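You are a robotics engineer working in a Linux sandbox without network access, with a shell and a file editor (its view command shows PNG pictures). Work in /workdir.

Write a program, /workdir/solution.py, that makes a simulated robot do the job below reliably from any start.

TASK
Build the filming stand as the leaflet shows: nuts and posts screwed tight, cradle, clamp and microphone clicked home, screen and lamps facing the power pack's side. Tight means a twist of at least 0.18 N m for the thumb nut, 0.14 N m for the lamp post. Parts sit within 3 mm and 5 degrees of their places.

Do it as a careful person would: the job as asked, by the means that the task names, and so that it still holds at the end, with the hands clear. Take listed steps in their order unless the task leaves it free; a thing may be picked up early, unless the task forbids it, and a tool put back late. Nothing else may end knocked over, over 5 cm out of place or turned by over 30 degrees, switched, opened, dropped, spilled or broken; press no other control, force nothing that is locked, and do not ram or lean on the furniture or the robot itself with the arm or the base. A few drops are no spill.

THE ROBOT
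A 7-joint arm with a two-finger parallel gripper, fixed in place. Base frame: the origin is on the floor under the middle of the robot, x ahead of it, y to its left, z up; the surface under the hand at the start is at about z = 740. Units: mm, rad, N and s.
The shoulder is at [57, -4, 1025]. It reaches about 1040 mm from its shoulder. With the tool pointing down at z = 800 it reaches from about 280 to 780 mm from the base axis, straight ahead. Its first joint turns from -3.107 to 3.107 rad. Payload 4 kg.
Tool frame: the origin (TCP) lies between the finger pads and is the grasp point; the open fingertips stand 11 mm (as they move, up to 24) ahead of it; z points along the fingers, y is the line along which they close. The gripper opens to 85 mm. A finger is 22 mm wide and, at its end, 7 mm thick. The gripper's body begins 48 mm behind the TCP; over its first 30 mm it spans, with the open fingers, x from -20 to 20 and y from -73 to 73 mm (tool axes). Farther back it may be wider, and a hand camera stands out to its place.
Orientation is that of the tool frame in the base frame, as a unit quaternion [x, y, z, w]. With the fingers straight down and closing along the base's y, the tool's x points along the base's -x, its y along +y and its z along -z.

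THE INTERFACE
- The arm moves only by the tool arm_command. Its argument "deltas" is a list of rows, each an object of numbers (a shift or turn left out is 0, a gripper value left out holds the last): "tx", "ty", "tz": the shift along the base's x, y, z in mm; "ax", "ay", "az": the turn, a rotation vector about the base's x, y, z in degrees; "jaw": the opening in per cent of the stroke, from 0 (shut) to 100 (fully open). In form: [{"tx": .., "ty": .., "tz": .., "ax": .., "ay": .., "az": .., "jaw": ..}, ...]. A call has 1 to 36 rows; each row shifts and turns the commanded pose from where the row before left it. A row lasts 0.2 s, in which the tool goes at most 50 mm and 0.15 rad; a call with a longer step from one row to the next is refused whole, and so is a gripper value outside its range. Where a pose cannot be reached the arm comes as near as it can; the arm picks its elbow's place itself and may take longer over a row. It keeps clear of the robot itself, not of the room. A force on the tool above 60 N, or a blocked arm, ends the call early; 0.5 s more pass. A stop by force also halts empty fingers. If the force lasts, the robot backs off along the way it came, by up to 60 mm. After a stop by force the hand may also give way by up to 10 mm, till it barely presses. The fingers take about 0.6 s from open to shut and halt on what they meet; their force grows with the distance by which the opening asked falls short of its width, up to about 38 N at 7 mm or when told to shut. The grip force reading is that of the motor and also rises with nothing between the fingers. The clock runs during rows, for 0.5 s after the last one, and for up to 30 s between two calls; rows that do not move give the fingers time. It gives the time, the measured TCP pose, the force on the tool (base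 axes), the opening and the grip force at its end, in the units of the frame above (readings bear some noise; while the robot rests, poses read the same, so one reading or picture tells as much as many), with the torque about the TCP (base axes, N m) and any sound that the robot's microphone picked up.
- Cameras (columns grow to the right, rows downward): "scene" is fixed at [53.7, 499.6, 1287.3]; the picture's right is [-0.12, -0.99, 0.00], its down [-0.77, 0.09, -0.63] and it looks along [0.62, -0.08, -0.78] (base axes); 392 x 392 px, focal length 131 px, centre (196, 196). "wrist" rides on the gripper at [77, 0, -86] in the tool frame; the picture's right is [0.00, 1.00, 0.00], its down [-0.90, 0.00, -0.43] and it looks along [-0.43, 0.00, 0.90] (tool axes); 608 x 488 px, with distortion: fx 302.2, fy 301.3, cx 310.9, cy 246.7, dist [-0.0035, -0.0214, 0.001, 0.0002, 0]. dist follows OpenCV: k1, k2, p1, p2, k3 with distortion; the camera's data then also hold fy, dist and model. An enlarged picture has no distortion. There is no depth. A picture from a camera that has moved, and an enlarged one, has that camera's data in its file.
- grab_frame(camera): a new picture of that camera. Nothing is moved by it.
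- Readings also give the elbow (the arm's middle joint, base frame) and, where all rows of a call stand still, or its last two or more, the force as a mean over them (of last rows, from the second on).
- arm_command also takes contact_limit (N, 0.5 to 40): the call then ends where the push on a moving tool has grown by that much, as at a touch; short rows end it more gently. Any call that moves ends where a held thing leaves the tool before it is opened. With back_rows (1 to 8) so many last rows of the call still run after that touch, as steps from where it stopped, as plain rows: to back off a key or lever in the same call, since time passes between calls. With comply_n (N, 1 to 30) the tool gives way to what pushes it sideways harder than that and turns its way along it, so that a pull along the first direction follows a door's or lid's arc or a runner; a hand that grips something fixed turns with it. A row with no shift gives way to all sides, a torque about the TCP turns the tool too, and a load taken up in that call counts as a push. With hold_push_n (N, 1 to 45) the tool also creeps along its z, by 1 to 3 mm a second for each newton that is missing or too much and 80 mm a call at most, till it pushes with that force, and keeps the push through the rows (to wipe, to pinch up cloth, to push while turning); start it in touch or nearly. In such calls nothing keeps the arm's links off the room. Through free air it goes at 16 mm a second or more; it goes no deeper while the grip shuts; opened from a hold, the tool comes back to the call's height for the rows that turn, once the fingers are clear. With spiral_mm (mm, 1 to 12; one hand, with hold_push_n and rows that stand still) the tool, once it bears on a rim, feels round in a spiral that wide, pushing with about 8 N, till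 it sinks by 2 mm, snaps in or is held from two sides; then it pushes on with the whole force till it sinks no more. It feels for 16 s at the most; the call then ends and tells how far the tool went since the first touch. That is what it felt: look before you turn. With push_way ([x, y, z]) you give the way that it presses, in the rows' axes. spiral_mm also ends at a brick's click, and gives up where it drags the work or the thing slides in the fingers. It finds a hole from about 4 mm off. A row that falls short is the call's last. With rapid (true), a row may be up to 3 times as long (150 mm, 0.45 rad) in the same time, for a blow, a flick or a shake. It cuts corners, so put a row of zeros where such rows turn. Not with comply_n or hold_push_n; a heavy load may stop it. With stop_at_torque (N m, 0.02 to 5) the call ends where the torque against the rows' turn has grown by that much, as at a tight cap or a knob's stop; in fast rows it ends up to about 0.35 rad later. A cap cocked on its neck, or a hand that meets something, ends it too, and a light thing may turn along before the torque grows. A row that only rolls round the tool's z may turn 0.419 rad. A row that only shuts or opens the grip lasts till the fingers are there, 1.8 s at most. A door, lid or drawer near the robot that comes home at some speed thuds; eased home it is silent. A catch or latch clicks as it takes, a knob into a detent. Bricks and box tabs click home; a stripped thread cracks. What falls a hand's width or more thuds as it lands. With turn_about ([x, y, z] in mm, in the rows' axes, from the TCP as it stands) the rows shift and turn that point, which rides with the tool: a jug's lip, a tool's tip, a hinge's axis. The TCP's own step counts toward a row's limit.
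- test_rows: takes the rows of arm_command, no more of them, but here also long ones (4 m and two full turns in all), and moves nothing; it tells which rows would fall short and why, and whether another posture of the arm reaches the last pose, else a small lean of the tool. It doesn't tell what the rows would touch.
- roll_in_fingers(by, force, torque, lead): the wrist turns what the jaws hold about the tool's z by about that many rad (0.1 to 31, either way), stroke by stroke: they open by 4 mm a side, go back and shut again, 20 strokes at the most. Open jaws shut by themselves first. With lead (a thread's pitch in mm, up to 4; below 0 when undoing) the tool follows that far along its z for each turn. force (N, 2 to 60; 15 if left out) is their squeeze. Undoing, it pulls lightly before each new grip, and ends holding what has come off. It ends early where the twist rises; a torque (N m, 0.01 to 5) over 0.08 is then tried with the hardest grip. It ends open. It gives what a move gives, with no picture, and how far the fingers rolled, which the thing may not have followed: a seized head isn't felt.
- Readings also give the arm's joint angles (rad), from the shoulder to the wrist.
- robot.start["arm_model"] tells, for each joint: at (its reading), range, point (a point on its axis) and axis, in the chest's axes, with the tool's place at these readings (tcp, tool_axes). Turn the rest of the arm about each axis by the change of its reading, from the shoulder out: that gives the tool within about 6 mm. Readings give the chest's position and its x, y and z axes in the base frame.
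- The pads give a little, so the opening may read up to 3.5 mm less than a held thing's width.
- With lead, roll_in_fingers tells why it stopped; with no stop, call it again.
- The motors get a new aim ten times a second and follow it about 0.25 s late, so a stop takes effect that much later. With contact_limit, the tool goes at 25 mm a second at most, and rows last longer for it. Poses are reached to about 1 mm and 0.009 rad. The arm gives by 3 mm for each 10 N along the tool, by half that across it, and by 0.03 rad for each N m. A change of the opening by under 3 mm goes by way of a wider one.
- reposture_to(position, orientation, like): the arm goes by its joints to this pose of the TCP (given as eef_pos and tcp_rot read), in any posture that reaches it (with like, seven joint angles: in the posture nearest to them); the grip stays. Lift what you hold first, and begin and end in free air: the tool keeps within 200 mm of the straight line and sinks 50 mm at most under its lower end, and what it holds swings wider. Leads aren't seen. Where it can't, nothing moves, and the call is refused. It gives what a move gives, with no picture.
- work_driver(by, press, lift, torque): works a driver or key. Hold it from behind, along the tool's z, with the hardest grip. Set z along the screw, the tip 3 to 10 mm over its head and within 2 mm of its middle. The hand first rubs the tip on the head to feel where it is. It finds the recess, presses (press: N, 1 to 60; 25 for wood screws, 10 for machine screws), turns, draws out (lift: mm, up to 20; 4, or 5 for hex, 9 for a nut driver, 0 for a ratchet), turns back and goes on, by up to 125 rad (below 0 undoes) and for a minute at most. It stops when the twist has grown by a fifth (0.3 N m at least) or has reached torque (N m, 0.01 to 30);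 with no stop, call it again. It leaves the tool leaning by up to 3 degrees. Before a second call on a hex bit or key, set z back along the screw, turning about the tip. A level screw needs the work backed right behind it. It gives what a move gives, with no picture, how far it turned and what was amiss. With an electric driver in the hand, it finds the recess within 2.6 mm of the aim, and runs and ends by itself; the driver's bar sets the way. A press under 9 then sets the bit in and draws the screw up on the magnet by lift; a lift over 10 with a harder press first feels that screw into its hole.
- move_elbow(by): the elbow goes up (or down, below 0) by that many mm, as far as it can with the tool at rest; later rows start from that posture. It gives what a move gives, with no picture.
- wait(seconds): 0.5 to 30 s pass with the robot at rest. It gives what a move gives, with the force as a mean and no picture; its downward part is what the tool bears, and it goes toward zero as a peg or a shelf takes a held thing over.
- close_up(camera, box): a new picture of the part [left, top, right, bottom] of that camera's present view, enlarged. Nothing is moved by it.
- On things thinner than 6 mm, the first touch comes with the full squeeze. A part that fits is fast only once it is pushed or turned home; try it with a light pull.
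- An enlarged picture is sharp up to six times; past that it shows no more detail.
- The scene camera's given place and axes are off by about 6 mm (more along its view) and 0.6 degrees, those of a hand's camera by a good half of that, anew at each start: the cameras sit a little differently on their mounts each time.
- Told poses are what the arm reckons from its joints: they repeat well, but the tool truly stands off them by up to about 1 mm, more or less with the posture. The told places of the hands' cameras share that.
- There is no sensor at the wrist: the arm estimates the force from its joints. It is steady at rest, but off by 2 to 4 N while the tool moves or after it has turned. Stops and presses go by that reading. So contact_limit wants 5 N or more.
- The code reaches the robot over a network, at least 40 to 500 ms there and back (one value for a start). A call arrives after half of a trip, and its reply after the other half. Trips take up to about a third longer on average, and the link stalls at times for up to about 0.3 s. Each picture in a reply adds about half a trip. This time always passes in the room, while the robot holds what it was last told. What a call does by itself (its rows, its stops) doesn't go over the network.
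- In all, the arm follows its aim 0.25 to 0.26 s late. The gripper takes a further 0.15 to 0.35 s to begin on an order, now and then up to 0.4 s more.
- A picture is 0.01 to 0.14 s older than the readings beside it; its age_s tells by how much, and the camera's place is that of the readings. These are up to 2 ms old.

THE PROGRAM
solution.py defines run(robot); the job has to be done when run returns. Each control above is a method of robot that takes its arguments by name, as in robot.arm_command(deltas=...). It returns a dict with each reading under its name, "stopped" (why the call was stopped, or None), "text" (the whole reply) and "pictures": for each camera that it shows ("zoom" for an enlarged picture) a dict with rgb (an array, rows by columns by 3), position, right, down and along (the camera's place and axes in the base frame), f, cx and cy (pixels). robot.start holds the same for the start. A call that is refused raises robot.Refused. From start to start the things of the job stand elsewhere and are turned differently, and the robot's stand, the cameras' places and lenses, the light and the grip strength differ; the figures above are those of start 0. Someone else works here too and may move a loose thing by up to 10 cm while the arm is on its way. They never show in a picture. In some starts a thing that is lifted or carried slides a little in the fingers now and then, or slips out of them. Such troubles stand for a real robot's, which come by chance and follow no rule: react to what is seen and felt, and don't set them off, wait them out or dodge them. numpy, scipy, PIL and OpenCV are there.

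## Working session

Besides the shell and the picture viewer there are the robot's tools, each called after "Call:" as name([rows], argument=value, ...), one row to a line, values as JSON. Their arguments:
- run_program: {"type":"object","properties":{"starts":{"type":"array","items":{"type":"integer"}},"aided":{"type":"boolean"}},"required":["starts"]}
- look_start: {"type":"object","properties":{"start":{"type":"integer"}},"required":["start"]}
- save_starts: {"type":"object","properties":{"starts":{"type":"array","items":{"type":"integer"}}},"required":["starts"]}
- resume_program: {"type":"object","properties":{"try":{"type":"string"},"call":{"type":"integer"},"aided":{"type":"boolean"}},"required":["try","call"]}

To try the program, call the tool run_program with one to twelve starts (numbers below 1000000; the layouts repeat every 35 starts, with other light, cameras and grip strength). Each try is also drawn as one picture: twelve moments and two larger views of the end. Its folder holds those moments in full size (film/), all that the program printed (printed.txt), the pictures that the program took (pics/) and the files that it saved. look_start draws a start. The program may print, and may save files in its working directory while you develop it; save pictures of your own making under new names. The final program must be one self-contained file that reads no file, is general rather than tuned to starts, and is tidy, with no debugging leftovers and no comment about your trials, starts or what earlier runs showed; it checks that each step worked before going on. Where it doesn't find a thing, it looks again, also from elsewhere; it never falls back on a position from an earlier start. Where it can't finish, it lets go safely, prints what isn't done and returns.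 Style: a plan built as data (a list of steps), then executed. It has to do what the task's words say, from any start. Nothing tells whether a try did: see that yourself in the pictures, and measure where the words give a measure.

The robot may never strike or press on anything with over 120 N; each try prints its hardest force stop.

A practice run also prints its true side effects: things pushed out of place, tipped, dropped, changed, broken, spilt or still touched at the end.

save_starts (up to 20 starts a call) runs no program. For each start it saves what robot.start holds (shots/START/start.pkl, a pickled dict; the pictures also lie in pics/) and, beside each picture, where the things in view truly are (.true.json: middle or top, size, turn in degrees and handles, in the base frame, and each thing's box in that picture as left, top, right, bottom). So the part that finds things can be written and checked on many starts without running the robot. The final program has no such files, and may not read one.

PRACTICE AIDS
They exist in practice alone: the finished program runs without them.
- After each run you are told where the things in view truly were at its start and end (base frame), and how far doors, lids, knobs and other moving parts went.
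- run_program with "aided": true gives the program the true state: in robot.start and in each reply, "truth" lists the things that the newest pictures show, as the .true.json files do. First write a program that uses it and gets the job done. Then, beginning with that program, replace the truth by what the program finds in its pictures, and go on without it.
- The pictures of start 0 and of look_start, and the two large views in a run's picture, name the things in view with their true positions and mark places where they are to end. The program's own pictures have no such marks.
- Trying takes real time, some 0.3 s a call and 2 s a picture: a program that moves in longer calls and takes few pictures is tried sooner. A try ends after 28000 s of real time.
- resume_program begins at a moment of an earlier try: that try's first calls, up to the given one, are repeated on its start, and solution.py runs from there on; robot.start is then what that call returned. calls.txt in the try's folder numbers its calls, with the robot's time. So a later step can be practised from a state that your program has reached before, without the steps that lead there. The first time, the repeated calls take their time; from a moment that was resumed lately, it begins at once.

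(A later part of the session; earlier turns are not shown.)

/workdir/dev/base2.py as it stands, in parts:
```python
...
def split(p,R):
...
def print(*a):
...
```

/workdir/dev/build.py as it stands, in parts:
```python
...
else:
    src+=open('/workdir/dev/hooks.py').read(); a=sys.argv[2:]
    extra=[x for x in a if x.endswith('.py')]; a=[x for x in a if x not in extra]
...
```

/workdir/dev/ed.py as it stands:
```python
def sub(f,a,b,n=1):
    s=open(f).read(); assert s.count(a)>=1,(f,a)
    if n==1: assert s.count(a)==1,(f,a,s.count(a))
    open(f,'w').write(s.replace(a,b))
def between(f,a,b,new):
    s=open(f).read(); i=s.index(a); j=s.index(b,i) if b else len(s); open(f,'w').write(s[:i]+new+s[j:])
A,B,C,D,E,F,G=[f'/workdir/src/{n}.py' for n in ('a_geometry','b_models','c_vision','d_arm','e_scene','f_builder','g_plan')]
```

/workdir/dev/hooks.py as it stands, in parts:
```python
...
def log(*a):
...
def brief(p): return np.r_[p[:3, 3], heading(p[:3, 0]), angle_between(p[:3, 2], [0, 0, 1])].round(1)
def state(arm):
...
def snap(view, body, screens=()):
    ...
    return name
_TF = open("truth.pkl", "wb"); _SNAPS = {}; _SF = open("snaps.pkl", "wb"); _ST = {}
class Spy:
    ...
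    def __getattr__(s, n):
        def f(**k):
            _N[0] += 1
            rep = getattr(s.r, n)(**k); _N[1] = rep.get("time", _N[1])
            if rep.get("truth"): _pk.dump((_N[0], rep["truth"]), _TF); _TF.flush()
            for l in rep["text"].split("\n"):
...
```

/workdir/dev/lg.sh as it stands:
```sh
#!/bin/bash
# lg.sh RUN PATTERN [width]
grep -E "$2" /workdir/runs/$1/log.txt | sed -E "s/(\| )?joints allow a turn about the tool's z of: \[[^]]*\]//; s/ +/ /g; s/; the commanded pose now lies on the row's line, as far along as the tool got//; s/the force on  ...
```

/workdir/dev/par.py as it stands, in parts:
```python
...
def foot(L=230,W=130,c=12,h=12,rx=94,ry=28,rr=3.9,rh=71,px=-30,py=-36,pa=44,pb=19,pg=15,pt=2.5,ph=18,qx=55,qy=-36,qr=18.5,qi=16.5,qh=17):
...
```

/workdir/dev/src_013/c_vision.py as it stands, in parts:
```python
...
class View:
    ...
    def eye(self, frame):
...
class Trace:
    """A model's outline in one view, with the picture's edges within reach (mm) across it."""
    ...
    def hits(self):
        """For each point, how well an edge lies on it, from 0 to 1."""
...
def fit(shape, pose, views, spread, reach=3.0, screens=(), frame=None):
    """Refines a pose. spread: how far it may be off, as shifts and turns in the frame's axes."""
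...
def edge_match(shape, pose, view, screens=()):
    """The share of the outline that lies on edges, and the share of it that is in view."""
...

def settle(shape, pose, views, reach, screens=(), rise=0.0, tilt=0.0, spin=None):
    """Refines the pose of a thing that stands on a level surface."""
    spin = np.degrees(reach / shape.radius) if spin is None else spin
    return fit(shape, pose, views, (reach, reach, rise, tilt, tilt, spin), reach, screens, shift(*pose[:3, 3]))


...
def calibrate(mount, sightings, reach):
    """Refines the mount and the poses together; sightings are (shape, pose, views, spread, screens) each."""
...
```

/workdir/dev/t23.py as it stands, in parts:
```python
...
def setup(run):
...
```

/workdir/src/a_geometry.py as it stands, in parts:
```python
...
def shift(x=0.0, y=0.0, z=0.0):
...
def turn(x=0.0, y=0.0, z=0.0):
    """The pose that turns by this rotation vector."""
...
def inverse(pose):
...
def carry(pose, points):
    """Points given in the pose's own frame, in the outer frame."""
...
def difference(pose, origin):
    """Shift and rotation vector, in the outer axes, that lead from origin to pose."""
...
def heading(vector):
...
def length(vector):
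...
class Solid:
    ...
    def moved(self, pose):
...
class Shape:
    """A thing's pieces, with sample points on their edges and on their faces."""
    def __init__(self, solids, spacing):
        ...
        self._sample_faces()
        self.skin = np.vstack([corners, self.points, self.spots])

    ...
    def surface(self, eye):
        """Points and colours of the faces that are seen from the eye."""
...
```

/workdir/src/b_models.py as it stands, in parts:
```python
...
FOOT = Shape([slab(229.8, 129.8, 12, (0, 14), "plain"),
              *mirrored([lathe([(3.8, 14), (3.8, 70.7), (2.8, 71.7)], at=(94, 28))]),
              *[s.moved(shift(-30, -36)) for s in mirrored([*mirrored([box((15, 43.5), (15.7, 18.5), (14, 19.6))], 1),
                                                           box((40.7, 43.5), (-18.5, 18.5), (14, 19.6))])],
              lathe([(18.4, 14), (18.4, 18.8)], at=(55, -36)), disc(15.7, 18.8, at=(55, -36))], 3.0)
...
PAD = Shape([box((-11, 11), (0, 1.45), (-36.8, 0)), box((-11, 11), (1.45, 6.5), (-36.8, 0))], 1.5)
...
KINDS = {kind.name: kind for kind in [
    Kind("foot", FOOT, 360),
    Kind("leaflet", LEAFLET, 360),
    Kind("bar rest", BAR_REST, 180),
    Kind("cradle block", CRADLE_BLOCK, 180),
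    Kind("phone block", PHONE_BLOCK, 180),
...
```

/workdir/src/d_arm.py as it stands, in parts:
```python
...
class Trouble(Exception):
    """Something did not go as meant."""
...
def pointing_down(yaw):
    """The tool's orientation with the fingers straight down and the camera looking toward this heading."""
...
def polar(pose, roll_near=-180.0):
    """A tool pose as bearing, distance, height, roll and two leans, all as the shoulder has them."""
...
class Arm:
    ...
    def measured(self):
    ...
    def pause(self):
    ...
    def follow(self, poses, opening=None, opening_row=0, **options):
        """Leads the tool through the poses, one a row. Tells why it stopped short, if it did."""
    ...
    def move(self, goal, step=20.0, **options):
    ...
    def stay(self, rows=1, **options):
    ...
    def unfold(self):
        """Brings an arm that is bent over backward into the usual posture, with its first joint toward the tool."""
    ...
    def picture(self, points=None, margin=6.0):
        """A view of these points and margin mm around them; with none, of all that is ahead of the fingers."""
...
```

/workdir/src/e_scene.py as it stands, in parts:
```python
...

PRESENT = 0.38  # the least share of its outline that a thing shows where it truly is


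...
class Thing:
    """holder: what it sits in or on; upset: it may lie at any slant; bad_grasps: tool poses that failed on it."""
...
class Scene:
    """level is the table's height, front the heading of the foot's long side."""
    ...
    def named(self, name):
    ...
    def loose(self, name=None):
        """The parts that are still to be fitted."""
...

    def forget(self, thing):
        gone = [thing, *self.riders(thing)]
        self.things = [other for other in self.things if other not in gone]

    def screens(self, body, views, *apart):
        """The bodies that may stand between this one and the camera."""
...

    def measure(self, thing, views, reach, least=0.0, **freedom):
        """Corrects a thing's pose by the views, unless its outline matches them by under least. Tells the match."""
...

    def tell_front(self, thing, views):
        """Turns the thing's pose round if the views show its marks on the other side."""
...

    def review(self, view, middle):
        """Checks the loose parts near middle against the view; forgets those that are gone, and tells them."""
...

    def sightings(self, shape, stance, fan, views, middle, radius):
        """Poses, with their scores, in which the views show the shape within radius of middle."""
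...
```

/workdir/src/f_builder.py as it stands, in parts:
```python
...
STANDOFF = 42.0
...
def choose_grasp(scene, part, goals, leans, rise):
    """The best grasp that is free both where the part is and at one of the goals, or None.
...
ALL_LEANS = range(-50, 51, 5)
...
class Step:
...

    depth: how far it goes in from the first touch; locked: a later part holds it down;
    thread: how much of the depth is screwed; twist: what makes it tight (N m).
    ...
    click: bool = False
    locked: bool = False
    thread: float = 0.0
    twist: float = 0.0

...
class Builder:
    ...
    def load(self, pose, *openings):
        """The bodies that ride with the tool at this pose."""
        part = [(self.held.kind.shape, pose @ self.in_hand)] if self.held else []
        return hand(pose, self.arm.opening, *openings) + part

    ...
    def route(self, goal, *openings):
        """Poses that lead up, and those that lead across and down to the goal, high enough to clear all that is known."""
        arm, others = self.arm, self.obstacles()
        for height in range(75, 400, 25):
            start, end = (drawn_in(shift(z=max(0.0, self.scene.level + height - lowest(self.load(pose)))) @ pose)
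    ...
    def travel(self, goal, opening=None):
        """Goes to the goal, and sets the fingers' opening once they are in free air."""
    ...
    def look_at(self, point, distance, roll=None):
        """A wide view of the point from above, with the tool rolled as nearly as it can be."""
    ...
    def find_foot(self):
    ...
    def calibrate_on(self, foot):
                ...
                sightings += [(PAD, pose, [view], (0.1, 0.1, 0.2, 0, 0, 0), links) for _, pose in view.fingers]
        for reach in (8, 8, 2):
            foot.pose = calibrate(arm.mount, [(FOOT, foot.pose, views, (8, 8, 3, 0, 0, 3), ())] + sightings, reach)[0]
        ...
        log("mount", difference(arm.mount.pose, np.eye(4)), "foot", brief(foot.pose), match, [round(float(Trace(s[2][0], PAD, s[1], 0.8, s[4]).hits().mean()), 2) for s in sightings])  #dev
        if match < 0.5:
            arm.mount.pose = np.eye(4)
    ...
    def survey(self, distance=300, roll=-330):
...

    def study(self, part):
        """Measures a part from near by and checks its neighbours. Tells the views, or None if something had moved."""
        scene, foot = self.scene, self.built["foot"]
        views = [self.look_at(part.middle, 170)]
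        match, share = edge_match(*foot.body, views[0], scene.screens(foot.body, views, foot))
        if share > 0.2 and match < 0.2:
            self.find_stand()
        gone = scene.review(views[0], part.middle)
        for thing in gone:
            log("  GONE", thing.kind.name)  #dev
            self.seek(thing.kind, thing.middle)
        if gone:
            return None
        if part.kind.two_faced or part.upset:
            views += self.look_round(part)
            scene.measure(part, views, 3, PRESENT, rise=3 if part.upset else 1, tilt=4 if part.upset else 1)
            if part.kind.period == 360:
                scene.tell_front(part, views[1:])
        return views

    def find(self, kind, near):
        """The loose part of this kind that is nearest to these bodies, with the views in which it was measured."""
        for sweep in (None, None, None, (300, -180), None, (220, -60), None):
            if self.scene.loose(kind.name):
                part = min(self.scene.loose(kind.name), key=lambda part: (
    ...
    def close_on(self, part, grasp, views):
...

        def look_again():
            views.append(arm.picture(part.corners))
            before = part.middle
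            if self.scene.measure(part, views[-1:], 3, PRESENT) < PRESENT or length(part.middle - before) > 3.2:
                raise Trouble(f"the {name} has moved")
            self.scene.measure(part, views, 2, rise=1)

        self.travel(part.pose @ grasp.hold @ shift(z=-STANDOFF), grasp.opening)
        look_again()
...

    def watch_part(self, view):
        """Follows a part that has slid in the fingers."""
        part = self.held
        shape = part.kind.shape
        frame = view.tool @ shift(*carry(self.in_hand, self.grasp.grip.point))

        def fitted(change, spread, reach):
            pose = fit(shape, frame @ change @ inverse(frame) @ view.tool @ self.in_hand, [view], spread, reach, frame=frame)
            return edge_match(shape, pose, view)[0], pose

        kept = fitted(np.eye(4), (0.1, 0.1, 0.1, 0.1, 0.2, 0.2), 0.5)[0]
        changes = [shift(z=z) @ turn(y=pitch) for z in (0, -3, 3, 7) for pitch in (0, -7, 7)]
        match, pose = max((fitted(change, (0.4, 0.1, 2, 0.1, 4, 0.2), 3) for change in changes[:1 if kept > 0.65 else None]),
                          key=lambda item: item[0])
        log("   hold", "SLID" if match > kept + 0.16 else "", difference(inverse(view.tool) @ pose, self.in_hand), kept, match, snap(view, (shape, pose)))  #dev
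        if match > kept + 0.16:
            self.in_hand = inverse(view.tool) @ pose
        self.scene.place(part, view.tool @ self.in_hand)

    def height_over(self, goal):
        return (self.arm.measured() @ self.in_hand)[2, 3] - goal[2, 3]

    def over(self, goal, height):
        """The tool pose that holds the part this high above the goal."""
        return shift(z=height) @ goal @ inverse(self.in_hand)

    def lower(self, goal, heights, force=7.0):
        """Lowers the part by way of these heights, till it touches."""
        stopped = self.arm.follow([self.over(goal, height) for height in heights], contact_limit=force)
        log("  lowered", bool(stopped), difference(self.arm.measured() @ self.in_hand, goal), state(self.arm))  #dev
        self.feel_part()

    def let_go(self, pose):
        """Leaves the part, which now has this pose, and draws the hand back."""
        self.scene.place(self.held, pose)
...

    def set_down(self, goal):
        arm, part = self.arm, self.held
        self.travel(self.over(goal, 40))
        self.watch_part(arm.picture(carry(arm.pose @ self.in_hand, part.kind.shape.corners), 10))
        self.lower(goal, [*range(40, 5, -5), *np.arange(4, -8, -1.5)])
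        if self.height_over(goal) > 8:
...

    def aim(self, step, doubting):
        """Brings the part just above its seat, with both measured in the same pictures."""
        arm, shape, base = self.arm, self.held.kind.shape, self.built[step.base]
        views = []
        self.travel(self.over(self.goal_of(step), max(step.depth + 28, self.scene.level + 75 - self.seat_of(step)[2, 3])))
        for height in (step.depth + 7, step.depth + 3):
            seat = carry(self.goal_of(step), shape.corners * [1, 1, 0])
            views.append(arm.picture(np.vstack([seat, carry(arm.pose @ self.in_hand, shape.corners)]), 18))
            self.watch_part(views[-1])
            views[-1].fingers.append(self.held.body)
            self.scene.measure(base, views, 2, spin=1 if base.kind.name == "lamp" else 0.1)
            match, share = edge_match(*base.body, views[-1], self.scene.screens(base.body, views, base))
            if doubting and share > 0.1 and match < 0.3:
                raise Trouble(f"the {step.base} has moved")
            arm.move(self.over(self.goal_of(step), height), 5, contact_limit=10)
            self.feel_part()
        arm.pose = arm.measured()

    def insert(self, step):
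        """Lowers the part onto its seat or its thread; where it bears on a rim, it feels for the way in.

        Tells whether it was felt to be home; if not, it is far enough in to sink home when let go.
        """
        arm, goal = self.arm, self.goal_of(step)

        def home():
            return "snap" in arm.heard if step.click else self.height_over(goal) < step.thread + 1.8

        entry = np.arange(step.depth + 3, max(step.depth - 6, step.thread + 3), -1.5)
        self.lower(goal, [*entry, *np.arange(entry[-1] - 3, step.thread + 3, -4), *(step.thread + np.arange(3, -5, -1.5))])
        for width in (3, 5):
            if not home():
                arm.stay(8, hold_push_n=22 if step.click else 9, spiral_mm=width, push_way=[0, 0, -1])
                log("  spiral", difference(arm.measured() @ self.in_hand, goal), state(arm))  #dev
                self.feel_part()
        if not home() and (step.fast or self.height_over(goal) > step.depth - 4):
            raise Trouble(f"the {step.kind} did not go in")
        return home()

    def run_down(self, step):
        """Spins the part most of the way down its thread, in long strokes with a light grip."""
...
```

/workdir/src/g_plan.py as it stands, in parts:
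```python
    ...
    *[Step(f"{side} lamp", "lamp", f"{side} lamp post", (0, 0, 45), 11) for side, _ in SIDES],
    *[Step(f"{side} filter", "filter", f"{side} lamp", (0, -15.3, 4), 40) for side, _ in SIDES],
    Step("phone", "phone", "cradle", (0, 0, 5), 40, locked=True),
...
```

```bash
cd /workdir && cat > dev/st3.py <<'E'
"""radial / tangential offsets at the end of lowering, and at the pictures before"""
import sys,glob,re,collections
import numpy as np
np.set_printoptions(precision=2,suppress=True)
def nums(s): return [float(x) for x in re.findall(r'-?\d+\.\d*',s)]
for f in sorted(x for g in sys.argv[1:] for x in glob.glob(f'/workdir/runs/{g}/log.txt')):
    R=[];P=[];C=[];S=[]
    for l in open(f):
        if ' travel ' in l: t=np.array(nums(l)[:2])-[60,0]; t/=np.linalg.norm(t); M=np.array([t,[-t[1],t[0]]])
        if ' picture: ' in l: p=M@nums(l)[:2]
        if ' lowered ' in l: R.append(M@nums(l)[:2]); P.append(p)
        if ' check ' in l and P: C.append(M@nums(l)[1:3])
        if ' shut ' in l: S.append(nums(l)[:3])
    print(f.split('/')[-2],len(R),'lowered',np.median(R,0),np.std(R,0),'pic',np.median(P,0),np.std(P,0),'check',np.median(C,0) if C else '','shut',np.median(S,0),np.std(S,0))
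E
python3 dev/st3.py '013*' '014*'; for s in 44 60 66; do bash dev/lg.sh 014_start$s "." 150 | grep -B8 -m1 " spiral " | grep -v travel | cut -c1-120; done
```

```text
013_start1 10 lowered [0.02 0.02] [0.73 0.24] pic [-0.02 -0.23] [0.31 0.43] check [0.11 0.01] shut [ 0.23 -0.18  0.55] [0.5  0.46 0.47]
013_start19 18 lowered [-0.01  0.15] [0.32 0.26] pic [-0.08  0.15] [0.43 0.4 ] check [0.11 0.19] shut [-0.2  -0.24  0.45] [0.58 0.39 0.63]
013_start3 18 lowered [0.09 0.02] [0.43 0.3 ] pic [0.02 0.13] [0.34 0.3 ] check [0.17 0.13] shut [-0.15  0.19  0.  ] [0.47 0.38 0.52]
013_start32 19 lowered [0.21 0.03] [0.29 0.42] pic [-0.05 -0.08] [0.37 0.46] check [0.17 0.01] shut [-0.14  0.07  0.35] [0.55 0.47 0.54]
014_start36 1 lowered [ 0.45 -0.15] [0. 0.] pic [0.22 0.3 ] [0. 0.] check [0.01 0.12] shut [ 0.14  0.48 -0.02] [0.04 0.06 0.31]
014_start40 20 lowered [ 0.24 -0.04] [0.3  0.46] pic [-0.26  0.13] [0.41 0.54] check [ 0.02 -0.06] shut [-0.21  0.01  0.46] [0.6  0.45 0.67]
014_start44 19 lowered [ 0.2  -0.22] [0.41 0.41] pic [-0.04  0.12] [0.37 0.46] check [-0.12 -0.18] shut [-0.15 -0.07  0.14] [0.54 0.37 0.49]
014_start48 18 lowered [0.32 0.02] [0.27 0.36] pic [0.03 0.02] [0.43 0.5 ] check [ 0.   -0.02] shut [0.09 0.   0.48] [0.49 0.53 0.69]
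014_start60 18 lowered [0.06 0.03] [0.3  0.36] pic [ 0.11 -0.18] [0.31 0.4 ] check [ 0.18 -0.02] shut [-0.18 -0.08  0.1 ] [0.53 0.6  0.56]
014_start64 11 lowered [ 0.1  -0.01] [0.47 0.3 ] pic [-0.07 -0.22] [0.67 0.33] check  shut [-0.33 -0.21  0.05] [0.23 0.13 0.32]
014_start66 10 lowered [0.28 0.05] [0.42 0.28] pic [ 0.16 -0.05] [0.34 0.4 ] check [ 0.03 -0.2 ] shut [-0.02  0.26  0.65] [0.5  0.4  0.73]
014_start69 19 lowered [ 0.25 -0.05] [0.47 0.38] pic [-0.22  0.02] [0.34 0.4 ] check [ 0.12 -0.3 ] shut [-0.03  0.11  0.18] [0.48 0.46 0.37]
[53 118] picture: pose off by [ 0. 0.08 -0.41 0.38 0.22 0.18]
[53 118] hold [-0.27 -0.01 -0.26 -0.01 0.35 -0.03] 0.76 0.79 v53a
[53 118] measure foot 1 [ 0.28 -0.38 -0. -0. -0. -0.03] 0.83 [0.83 0.33] v53b
[55 122] picture: pose off by [-0.63 0.54 -0.18 -0.13 0.17 0.19]
[55 122] hold [-0.21 -0. -0.34 0. -0.38 0.06] 0.82 0.83 v55a
[55 122] measure foot 2 [-0.01 0.08 -0. -0. 0. -0.04] 0.80 [0.76 0.19] v55b
[57 125] lowered True [ 0.61 -0.07 3.6 -0.14 -0.39 -0.23] F[-0.5, 0.3, -0.9] T[-0.01, -0.13, -0.02] w30.1 g24.3 | stoppe
[58 134] spiral [ 0.34 -0.19 0.41 0.84 -1.3 -0.08] F[-0.3, 1.0, -1.4] T[0.06, -0.19, 0.15] w30.1 g23.9  | the tool went 
[104 200] picture: pose off by [-0.08 -0.1 0.23 -0.02 -0.16 0.02]
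[104 200] hold [-0.37 -0.03 0.66 0. -0.03 0.03] 0.76 0.77 v104a
[104 200] measure foot 1 [ 0.01 0.01 -0. -0. -0. -0.03] 0.82 [0.82 0.47] v104b
[106 203] picture: pose off by [ 0.12 0.02 0.02 0. -0.18 0.05]
[106 203] hold [-0.03 -0.03 0.49 0. -0.09 0.05] 0.79 0.79 v106a
[106 203] measure foot 2 [-0.13 -0.13 -0. -0. -0. -0.02] 0.81 [0.81 0.45] v106b
[108 207] lowered True [ 0.34 0.27 8.1 0.08 -0.01 -0. ] F[0.9, 1.1, -0.7] T[0.03, 0.19, 0.09] w30.0 g30.7 | stopped in r
[109 212] spiral [-0.82 1.25 -0.2 0.01 0.14 0.15] F[-0.8, -0.4, -0.7] T[0.1, 0.18, 0.05] w30.0 g30.3  | the tool went si
[54 117] picture: pose off by [-0.26 0.34 0.23 0.17 -0.19 -0.03]
[54 117] hold SLID [-0.15 0.01 2.7 -0.02 -0.01 0.08] 0.60 0.86 v54a
[54 117] measure foot 1 [ 0.44 -0.32 0. -0. -0. 0.03] 0.86 [0.86 0.32] v54b
[56 120] picture: pose off by [ 0.36 -0.79 -0.33 -0.24 0.1 -0.21]
[56 120] hold [ 0.02 -0.02 0.07 0. -0.75 0.05] 0.87 0.87 v56a
[56 120] measure foot 2 [-0.13 0.01 0. 0. -0. 0.02] 0.82 [0.77 0.19] v56b
[58 124] lowered True [ 0.13 0.35 3.38 0.05 0.15 -0.11] F[-1.4, -0.2, -0.3] T[-0.09, -0.11, 0.19] w30.0 g38.7 | stopped 
[59 141] spiral [-0.01 0.12 0.39 0.46 -1.23 0.94] F[-1.9, -6.0, 7.0] T[-0.09, -0.02, -0.38] w30.0 g38.5  | the tool went
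```

```bash
cd /workdir && cat > /tmp/e4.py <<'E2'
exec(open('/workdir/dev/ed.py').read())
# interior points
sub(A,'self.skin = np.vstack([corners, self.points, self.spots])','self.skin = np.vstack([corners, self.points, self.spots, *[s.corners.mean(axis=0) for s in solids]])')
# calibration
between(F,'        for reach in (8, 8, 2):','        if match < 0.5:','''        trials = []
        for rise in (0, -7, 7, -14, 14):
            arm.mount.pose, pose = np.eye(4), shift(z=rise) @ foot.pose
            for reach, spread, pads in ((8, 0, []), (8, 0, []), (4, 3, sightings), (2, 3, sightings)):
                pose = calibrate(arm.mount, [(FOOT, pose, views, (8, 8, spread, 0, 0, 3), ()), *pads], reach)[0]
            match = min(np.mean([edge_match(FOOT, pose, view)[0] for view in views]),
                        np.mean([Trace(view, PAD, at, 0.8, links).hits().mean() for _, at, (view,), _, links in sightings]))
            trials.append((match, arm.mount.pose, pose))
        match, arm.mount.pose, foot.pose = max(trials, key=lambda trial: trial[0])
        log("mount", difference(arm.mount.pose, np.eye(4)), "foot", brief(foot.pose), match, [round(float(t[0]), 2) for t in trials])  #dev
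''')
# scene
between(E,'    def measure(self','    def tell_front','''    def whole(self, thing):
        """The thing's shape together with all that sits on it."""
        riders = [rider for rider in self.riders(thing) if not rider.upset]
        solids = [solid.moved(inverse(thing.pose) @ rider.pose) for rider in riders for solid in rider.kind.shape.solids]
        return Shape(thing.kind.shape.solids + solids, 2.5) if riders else thing.kind.shape

    def match(self, thing, views):
        """The share of the thing's outline that lies on edges in the views, and the share of it that they show."""
        screens = self.screens(thing.body, views, thing)
        matches, shares = np.transpose([edge_match(*thing.body, view, screens) for view in views])
        return np.average(matches, weights=shares + 1e-6), shares.mean()

    def measure(self, thing, views, reach, least=PRESENT, **freedom):
        """Corrects the pose of a thing and its riders by the views, unless it matches them by under least."""
        shape, before = self.whole(thing), thing.pose
        if not thing.kind.period and abs(before[2, 2]) > 0.9:
            freedom["spin"] = 0
        screens = self.screens((shape, before), views, thing, *self.riders(thing))
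        self.place(thing, settle(shape, before, views, reach, screens, **freedom))
        match, share = self.match(thing, views)
        log("   measure", thing.kind.name, len(views), difference(thing.pose, before), match, self.match(thing, views[-1:]), snap(views[-1], (shape, thing.pose), screens))  #dev
        if match < least or share < 0.12:
            self.place(thing, before)
        return match

    def is_gone(self, thing, views):
        """Whether the views show the thing's place without it."""
        match, share = self.match(thing, views)
        return (share > 0.3 and match < PLAIN and self.measure(thing, views, 1.5, PLAIN) < PLAIN
                and self.measure(thing, views, 4, PLAIN) < PRESENT)

''')
sub(E,'PRESENT = 0.38  # the least share of its outline that a thing shows where it truly is\n','PRESENT, PLAIN = 0.4, 0.55  # shares of a matching outline: from where a thing may be there, and where it plainly is\n')
between(E,'    def review(self','    def sightings','''    def review(self, views, middle, radius):
        """Checks the loose parts near middle against the views; forgets those that are gone, and tells them."""
        gone = []
        for part in self.loose():
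            if part in self.things and length(part.middle - middle) < radius:
                block_gone = part.holder and not part.on_stand and self.is_gone(part.holder, views)
                if self.is_gone(part, views):
                    gone += self.forget(part.holder if block_gone else part)
        return [thing for thing in gone if thing.kind.grips]

''')
sub(E,'''        self.things = [other for other in self.things if other not in gone]
''','''        self.things = [other for other in self.things if other not in gone]
        return gone
''')
sub(E,'''    def forget(self, thing):
''','''    def forget(self, thing):
        """Drops the thing and its riders from what is known, and tells them."""
''')
sub(C,'def settle(shape, pose, views, reach, screens=(), rise=0.0, tilt=0.0, spin=None):','def settle(shape, pose, views, reach, screens=(), slide=None, rise=0.0, tilt=0.0, spin=None):')
sub(C,'''    """Refines the pose of a thing that stands on a level surface."""
''','''    """Refines the pose of a thing that may be off by about reach; it rises and tilts only as far as is told."""
    slide = reach if slide is None else slide
''')
sub(C,'(reach, reach, rise, tilt, tilt, spin), reach, screens, shift(*pose[:3, 3]))','(slide, slide, rise, tilt, tilt, spin), reach, screens, shift(*pose[:3, 3]))')
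between(F,'    def study(self, part)','    def find(self','''    def study(self, part):
        """Measures a part from near by and checks its neighbours. Tells the views, or None if something had moved."""
        scene = self.scene
        views = [self.look_at(part.middle, 170)]
        match, share = scene.match(self.built["foot"], views)
        if share > 0.2 and match < 0.2:
            self.find_stand()
        gone = scene.review(views, part.middle, 140)
        if not gone and (part.kind.two_faced or part.upset):
            views += self.look_round(part)
            gone = scene.review(views[1:], part.middle, 1)
        for thing in gone:
            log("  GONE", thing.kind.name)  #dev
            self.seek(thing.kind, thing.middle)
        if gone:
            return None
        if part.kind.two_faced and part.holder and not part.on_stand:
            scene.measure(part.holder, views, 3, PLAIN)
        scene.measure(part, views, 1.5, rise=0.5 * (len(views) > 1), tilt=1.0 * (len(views) > 1))
        if part.kind.period == 360:
            scene.tell_front(part, views[1:])
        return views

''')
between(F,'        def look_again():','        self.travel(part.pose @ grasp.hold @ shift(z=-STANDOFF)','''        def look_again():
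            views.append(arm.picture(part.corners))
            self.scene.measure(part, views, 1.5, rise=1)
            if self.scene.match(part, views[-1:])[0] < PRESENT:
                raise Trouble(f"the {name} has moved")

''')
between(F,'    def watch_part','    def height_over','''    def watch_part(self, view):
        """Follows a part that has slid down or swung in the fingers."""
        shape, pose = self.held.kind.shape, view.tool @ self.in_hand
        frame = shift(*carry(pose, self.grasp.grip.point)) @ pointing_down(heading(view.tool[:3, 1]) - 90)

        def fitted(change, spread, reach):
            found = fit(shape, frame @ change @ inverse(frame) @ pose, [view], spread, reach, frame=frame)
            return edge_match(shape, found, view)[0], found

        kept = fitted(np.eye(4), (0.1, 0.1, 0.1, 0.1, 0.2, 0.2), 0.5)[0]
        changes = [shift(z=drop) @ turn(y=swing) for drop in (0, 3, 6, 9, 12, 16, -3, -6) for swing in (0, -7, 7)]
        match, found = max((fitted(change, (0.3, 0.1, 2, 0.1, 3, 0.2), 2) for change in changes[:1 if kept > 0.7 else None]),
                           key=lambda item: item[0] - length(difference(item[1], pose)[3:]) / 100)
        log("   hold", "SLID" if match > kept + 0.16 else "", difference(inverse(frame) @ found, inverse(frame) @ pose), kept, match, snap(view, (shape, found)))  #dev
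        if match > kept + 0.16:
            self.in_hand = inverse(view.tool) @ found
        self.scene.place(self.held, view.tool @ self.in_hand)
        view.fingers.append(self.held.body)

    def look_past_part(self, goal):
        """A view of the held part and the place that it goes to."""
        corners = self.held.kind.shape.corners
        view = self.arm.picture(np.vstack([carry(goal, corners * [1, 1, 0]), carry(self.arm.pose @ self.in_hand, corners)]), 18)
        self.watch_part(view)
        return view

''')
between(F,'    def set_down(self','        self.lower(goal, [*range(40','''    def set_down(self, goal):
        self.travel(self.over(goal, 40))
        self.look_past_part(goal)
''')
sub(F,'''        part = [(self.held.kind.shape, pose @ self.in_hand)] if self.held else []
''','''        part = [(self.held.kind.shape, shift(z=-sag) @ pose @ self.in_hand) for sag in (0, 10) if self.held]
''')
sub(F,'"""The bodies that ride with the tool at this pose."""','"""The bodies that ride with the tool at this pose, with room for the part to slide."""')
sub(F,'range(75, 400, 25)','range(70, 400, 15)')
between(F,'    def aim(self','    def run_down','''    def aim(self, step, doubting):
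        """Brings the part just above its seat, with both measured in the same pictures."""
        arm, scene, base = self.arm, self.scene, self.built[step.base]
        views = []
        self.travel(self.over(self.goal_of(step), max(step.depth + 28, scene.level + 75 - self.seat_of(step)[2, 3])))
        for height in (step.depth + 7, step.depth + 3):
            views.append(self.look_past_part(self.goal_of(step)))
            scene.measure(self.built["foot"], views, 2, 0, spin=0.1)
            scene.measure(base, views, 1.2, slide=0.5 if step.tippy else 0.25, spin=1 if step.tippy else 0.05)
            match, share = scene.match(base, views[-1:])
            if doubting and share > 0.12 and match < 0.3:
                raise Trouble(f"the {step.base} has moved")
            arm.move(self.over(self.goal_of(step), height), 5, contact_limit=7)
            self.feel_part()
        arm.pose = arm.measured()

    def probe(self, step):
        """Finds the way into a base that tips easily, by light touches under which it must stay still. Tells the goal."""
        arm, base = self.arm, self.built[step.base]

        def lean():
            view = self.look_past_part(goal)
            seen = settle(*base.body, [view], 4, self.scene.screens(base.body, [view], base))
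            return length(difference(seen, base.pose)[:2])

        for aside in ((0, 0), (0, 0.8), (1.2, 0.4), (-1.2, 0.4), (0, -0.8), (2.4, 0.2), (-2.4, 0.2)):
            goal = self.seat_of(step) @ shift(*aside) @ inverse(self.seat_of(step)) @ self.goal_of(step)
            touched = self.lower(goal, step.depth + np.arange(6 if any(aside) else 3, -11, -2.0), 5)
            leaning = lean()  #dev
            log("  probe", aside, touched, leaning)  #dev
            if not touched and lean() < 2:
                return goal
            arm.move(self.over(goal, step.depth + 6), 4)
        raise Trouble(f"the {step.kind} did not go in")

    def insert(self, step):
        """Lowers the part onto its seat or its thread; where it bears on a rim, it feels for the way in.

        Tells whether it was felt to be home; if not, it is far enough in to sink home when let go.
        """
        arm = self.arm
        goal = self.probe(step) if step.tippy else self.goal_of(step)

        def home():
            return "snap" in arm.heard if step.click else self.height_over(goal) < step.thread + 1.8

        def entered():
            return not step.fast and self.height_over(goal) < step.depth - 8

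        entry = np.arange(step.depth + 3, max(step.depth - 6, step.thread + 3), -1.5) - 14 * step.tippy
        self.lower(goal, [*entry, *np.arange(entry[-1] - 3, step.thread + 3, -4), *(step.thread + np.arange(3, -5, -1.5))])
        if not home():
            self.look_past_part(goal)
        for width in (2, 3.5):
            if not home() and not step.tippy and not (entered() and width > 2):
                arm.stay(8, hold_push_n=22 if step.click else 9, spiral_mm=width, push_way=[0, 0, -1])
                log("  spiral", difference(arm.measured() @ self.in_hand, goal), state(arm))  #dev
                self.feel_part()
        if not (home() or entered()):
            raise Trouble(f"the {step.kind} did not go in")
        return home()

''')
sub(F,'''        """Lowers the part by way of these heights, till it touches."""''','''        """Lowers the part by way of these heights, and tells whether a touch stopped it."""''')
sub(F,'''goal), state(self.arm))  #dev
        self.feel_part()

    def let_go''','''goal), state(self.arm))  #dev
        self.feel_part()
        return bool(stopped)

    def let_go''')
sub(F,'    locked: bool = False\n','    locked: bool = False\n    tippy: bool = False\n')
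sub(F,'locked: a later part holds it down;','locked: a later part holds it down; tippy: its base sits loosely;')
sub(G,'(0, -15.3, 4), 40)','(0, -15.2, 4), 44, tippy=True)')
E2
python3 /tmp/e4.py; cat > dev/x_drop.py <<'E'

def run(robot):
    robot = Spy(robot); b = Builder(robot); arm, sc = b.arm, b.scene
    arm.unfold(); b.find_foot(); b.survey(); foot = b.built["foot"]
    rng = np.random.default_rng(int(abs(foot.pose[0, 3]) * 10)); out = []
    TN = {'remote':'shutter remote','spacer':'spacer tube','cradle':'phone cradle','lamp':'video lamp','phone':'filming phone','filter':'warm filter','clamp':'top clamp','windscreen':'foam windscreen'}
    seen = []
    parts = sc.loose(); order = ['filter','phone','cradle','microphone','lamp','clamp','lamp post','windscreen','spacer','remote','thumb nut','power pack','cross bar']
    parts.sort(key=lambda p: order.index(p.kind.name))
    for part in parts:
        if part not in sc.things: continue
        log("STEP", part.kind.name)
        try:
            b.seek = lambda *a: None
            views = b.study(part)
            if not views: continue
            g = choose_grasp(sc, part, [shift(*foot.pose[:2, 3], 900) @ t for t in (turn(z=a) for a in range(0, 360, 45))], ALL_LEANS, 15 if part.holder else .5)
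            if not g: continue
            b.close_on(part, g, views)
            up, on = b.route(b.over(g.goal, -30)); path = up + on; k = int(rng.integers(0, max(len(up) + 1, min(int(len(path) * .7), 30))))
            arm.follow(path[:k + 4], min(85, g.grip.width + 8), k); arm.pause(); b.held = None; sc.forget(part)
            place = np.array([*arm.pose[:2, 3], sc.level]); rec = dict(kind=part.kind.name, place=place, origin=g.origin, k=k, wide=[], close=[], mount=arm.mount.pose, level=sc.level, front=sc.front,
                things=[(t.kind.name, t.pose, sc.things.index(t.holder) if t.holder in sc.things else None) for t in sc.things])
            T = []
            for roll in (-60, -180, -300)[::1 if polar(arm.pose)[3] > -180 else -1]:
                b.look_at(place, 290, roll); rec["wide"].append(_N[0]); T += [t for t in _LT if t['name'] == TN.get(part.kind.name, part.kind.name)]
            T = [t for t in T if all(length(t['centre'] - o.middle) > 12 for o in sc.named(part.kind.name)) and all(length(np.array(t['centre']) - s) > 8 for s in seen)]
            if T:
                t = min(T, key=lambda t: length(t['centre'] - place)); rec["truth"] = t; c = np.array(t['centre']); seen.append(c)
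                if c[2] > 735:
                    for roll in (-60, -180, -300)[::1 if polar(arm.pose)[3] > -180 else -1]:
                        b.look_at(c + rng.normal(0, 4, 3), 95, roll); rec["close"].append(_N[0])
            out.append(rec); _pk.dump(out, open("drops.pkl", "wb")); log("DROP", rec["kind"], k, len(up), rec.get("truth"))
        except Trouble as e:
            log("TROUBLE", e); arm.pause()
            if b.held: arm.stay(opening=85); sc.forget(b.held); b.held = None
            b.draw_back()
E
python3 - <<'E'
s=open('/workdir/dev/hooks.py').read()
s=s.replace('_TF.flush()','_TF.flush(); _LT[:] = rep["truth"]').replace('_SNAPS = {};','_SNAPS = {}; _LT = [];')
open('/workdir/dev/hooks.py','w').write(s)
E
cat > dev/t24.py <<'E'
"""offline test of calibrate_on"""
__name__='x'; exec(open('/workdir/dev/t23.py').read())
def log(*a): print(*a)
for run in sys.argv[1:]:
    m,views,pv,S,f0,m0=setup(run); b=Builder.__new__(Builder); b.scene=Scene(); b.arm=type('A',(),{})(); b.arm.mount=m
    V=iter(views); P=iter(pv); b.look_at=lambda *a: next(V); b.arm.picture=lambda *a: next(P); t0=time.time()
    b.calibrate_on(Thing(KINDS['foot'],f0@shift(3,-3))); print(run,round(time.time()-t0))
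E
OMP_NUM_THREADS=1 python3 dev/t24.py 014_start64 014_start40 014_start60 014_start44 && python3 dev/build.py dev dev/x_drop.py
```

```text
mount [ 0.18 -1.72  7.87  0.15 -0.12  0.15] foot [ 471.6 -111.2  738.8  -90.1    0. ] 0.761937700126869 [0.76, 0.64, 0.76, 0.64, 0.27]
014_start64 8
mount [ 0.35 -2.07 -5.51 -0.31  0.3   0.38] foot [374.8 361.6 739.3 -45.    0. ] 0.7950598964059774 [0.79, 0.79, 0.8, 0.79, 0.26]
014_start40 8
mount [-2.   -5.62 -1.03  0.22 -0.2  -0.06] foot [413.4 467.9 739.4 -45.1   0. ] 0.7663349730242356 [0.77, 0.61, 0.77, 0.61, 0.28]
014_start60 7
mount [-2.47 -0.96  5.8  -0.06  0.1  -0.05] foot [446.9 363.8 739.2 -44.9   0. ] 0.7374010669030908 [0.74, 0.61, 0.74, 0.61, 0.34]
014_start44 8
```

```bash
cd /workdir && ls && ls dev src && wc -l src/*.py && cat dev/x_drop.py && cat dev/build.py
```

```text
dev
ls_truth.py
pics
runs
shots
solution.py
src
start0
dev:
base.py
base2.py
build.py
ed.py
feet.pkl
fit0.pkl
hooks.py
lg.sh
lib.py
mont.py
mounts.pkl
par.py
pp.py
sn.py
spread.py
src_010
src_013
st.py
st2.py
st3.py
t1.py
t10.py
t11.py
t12.py
t13.py
t14.py
t15.py
t16.py
t17.py
t18.py
t19.py
t2.py
t20.py
t21.py
t22.py
t23.py
t24.py
t3.py
t4.py
t5.py
t6.py
t7.py
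t8.py
t9.py
x_drop.py
x_screw.py
x_screw2.py

src:
a_geometry.py
b_models.py
c_vision.py
d_arm.py
e_scene.py
f_builder.py
g_plan.py
  205 src/a_geometry.py
  157 src/b_models.py
  316 src/c_vision.py
  186 src/d_arm.py
  213 src/e_scene.py
  668 src/f_builder.py
   42 src/g_plan.py
 1787 total

def run(robot):
    robot = Spy(robot); b = Builder(robot); arm, sc = b.arm, b.scene
    arm.unfold(); b.find_foot(); b.survey(); foot = b.built["foot"]
    rng = np.random.default_rng(int(abs(foot.pose[0, 3]) * 10)); out = []
    TN = {'remote':'shutter remote','spacer':'spacer tube','cradle':'phone cradle','lamp':'video lamp','phone':'filming phone','filter':'warm filter','clamp':'top clamp','windscreen':'foam windscreen'}
    seen = []
    parts = sc.loose(); order = ['filter','phone','cradle','microphone','lamp','clamp','lamp post','windscreen','spacer','remote','thumb nut','power pack','cross bar']
    parts.sort(key=lambda p: order.index(p.kind.name))
    for part in parts:
        if part not in sc.things: continue
        log("STEP", part.kind.name)
        try:
            b.seek = lambda *a: None
            views = b.study(part)
            if not views: continue
            g = choose_grasp(sc, part, [shift(*foot.pose[:2, 3], 900) @ t for t in (turn(z=a) for a in range(0, 360, 45))], ALL_LEANS, 15 if part.holder else .5)
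            if not g: continue
            b.close_on(part, g, views)
            up, on = b.route(b.over(g.goal, -30)); path = up + on; k = int(rng.integers(0, max(len(up) + 1, min(int(len(path) * .7), 30))))
            arm.follow(path[:k + 4], min(85, g.grip.width + 8), k); arm.pause(); b.held = None; sc.forget(part)
            place = np.array([*arm.pose[:2, 3], sc.level]); rec = dict(kind=part.kind.name, place=place, origin=g.origin, k=k, wide=[], close=[], mount=arm.mount.pose, level=sc.level, front=sc.front,
                things=[(t.kind.name, t.pose, sc.things.index(t.holder) if t.holder in sc.things else None) for t in sc.things])
            T = []
            for roll in (-60, -180, -300)[::1 if polar(arm.pose)[3] > -180 else -1]:
                b.look_at(place, 290, roll); rec["wide"].append(_N[0]); T += [t for t in _LT if t['name'] == TN.get(part.kind.name, part.kind.name)]
            T = [t for t in T if all(length(t['centre'] - o.middle) > 12 for o in sc.named(part.kind.name)) and all(length(np.array(t['centre']) - s) > 8 for s in seen)]
            if T:
                t = min(T, key=lambda t: length(t['centre'] - place)); rec["truth"] = t; c = np.array(t['centre']); seen.append(c)
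                if c[2] > 735:
                    for roll in (-60, -180, -300)[::1 if polar(arm.pose)[3] > -180 else -1]:
                        b.look_at(c + rng.normal(0, 4, 3), 95, roll); rec["close"].append(_N[0])
            out.append(rec); _pk.dump(out, open("drops.pkl", "wb")); log("DROP", rec["kind"], k, len(up), rec.get("truth"))
        except Trouble as e:
            log("TROUBLE", e); arm.pause()
            if b.held: arm.stay(opening=85); sc.forget(b.held); b.held = None
            b.draw_back()
"""build.py final | dev [RUN CALL] [extra.py]"""
import glob,sys,pickle,base64,re
src=''.join(open(f).read() for f in sorted(glob.glob('/workdir/src/*.py')))
if sys.argv[1]=='final':
    out=[]
    for l in src.split('\n'):
        if l.endswith('#dev'): continue
        if l.endswith('#dedent'): l=l[4:-len('  #dedent')]
        out.append(l)
    src='\n'.join(out)
else:
    src+=open('/workdir/dev/hooks.py').read(); a=sys.argv[2:]
    extra=[x for x in a if x.endswith('.py')]; a=[x for x in a if x not in extra]
    if a:
        st=pickle.load(open(f'/workdir/runs/{a[0]}/states.pkl','rb'))[int(a[1])]
        src+=f'_STATE=_pk.loads(_b64.b64decode({base64.b64encode(pickle.dumps(st))!r}))\n'
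    for e in extra: src+=open(e).read()
compile(src,'s','exec'); open('/workdir/solution.py','w').write(src)
```

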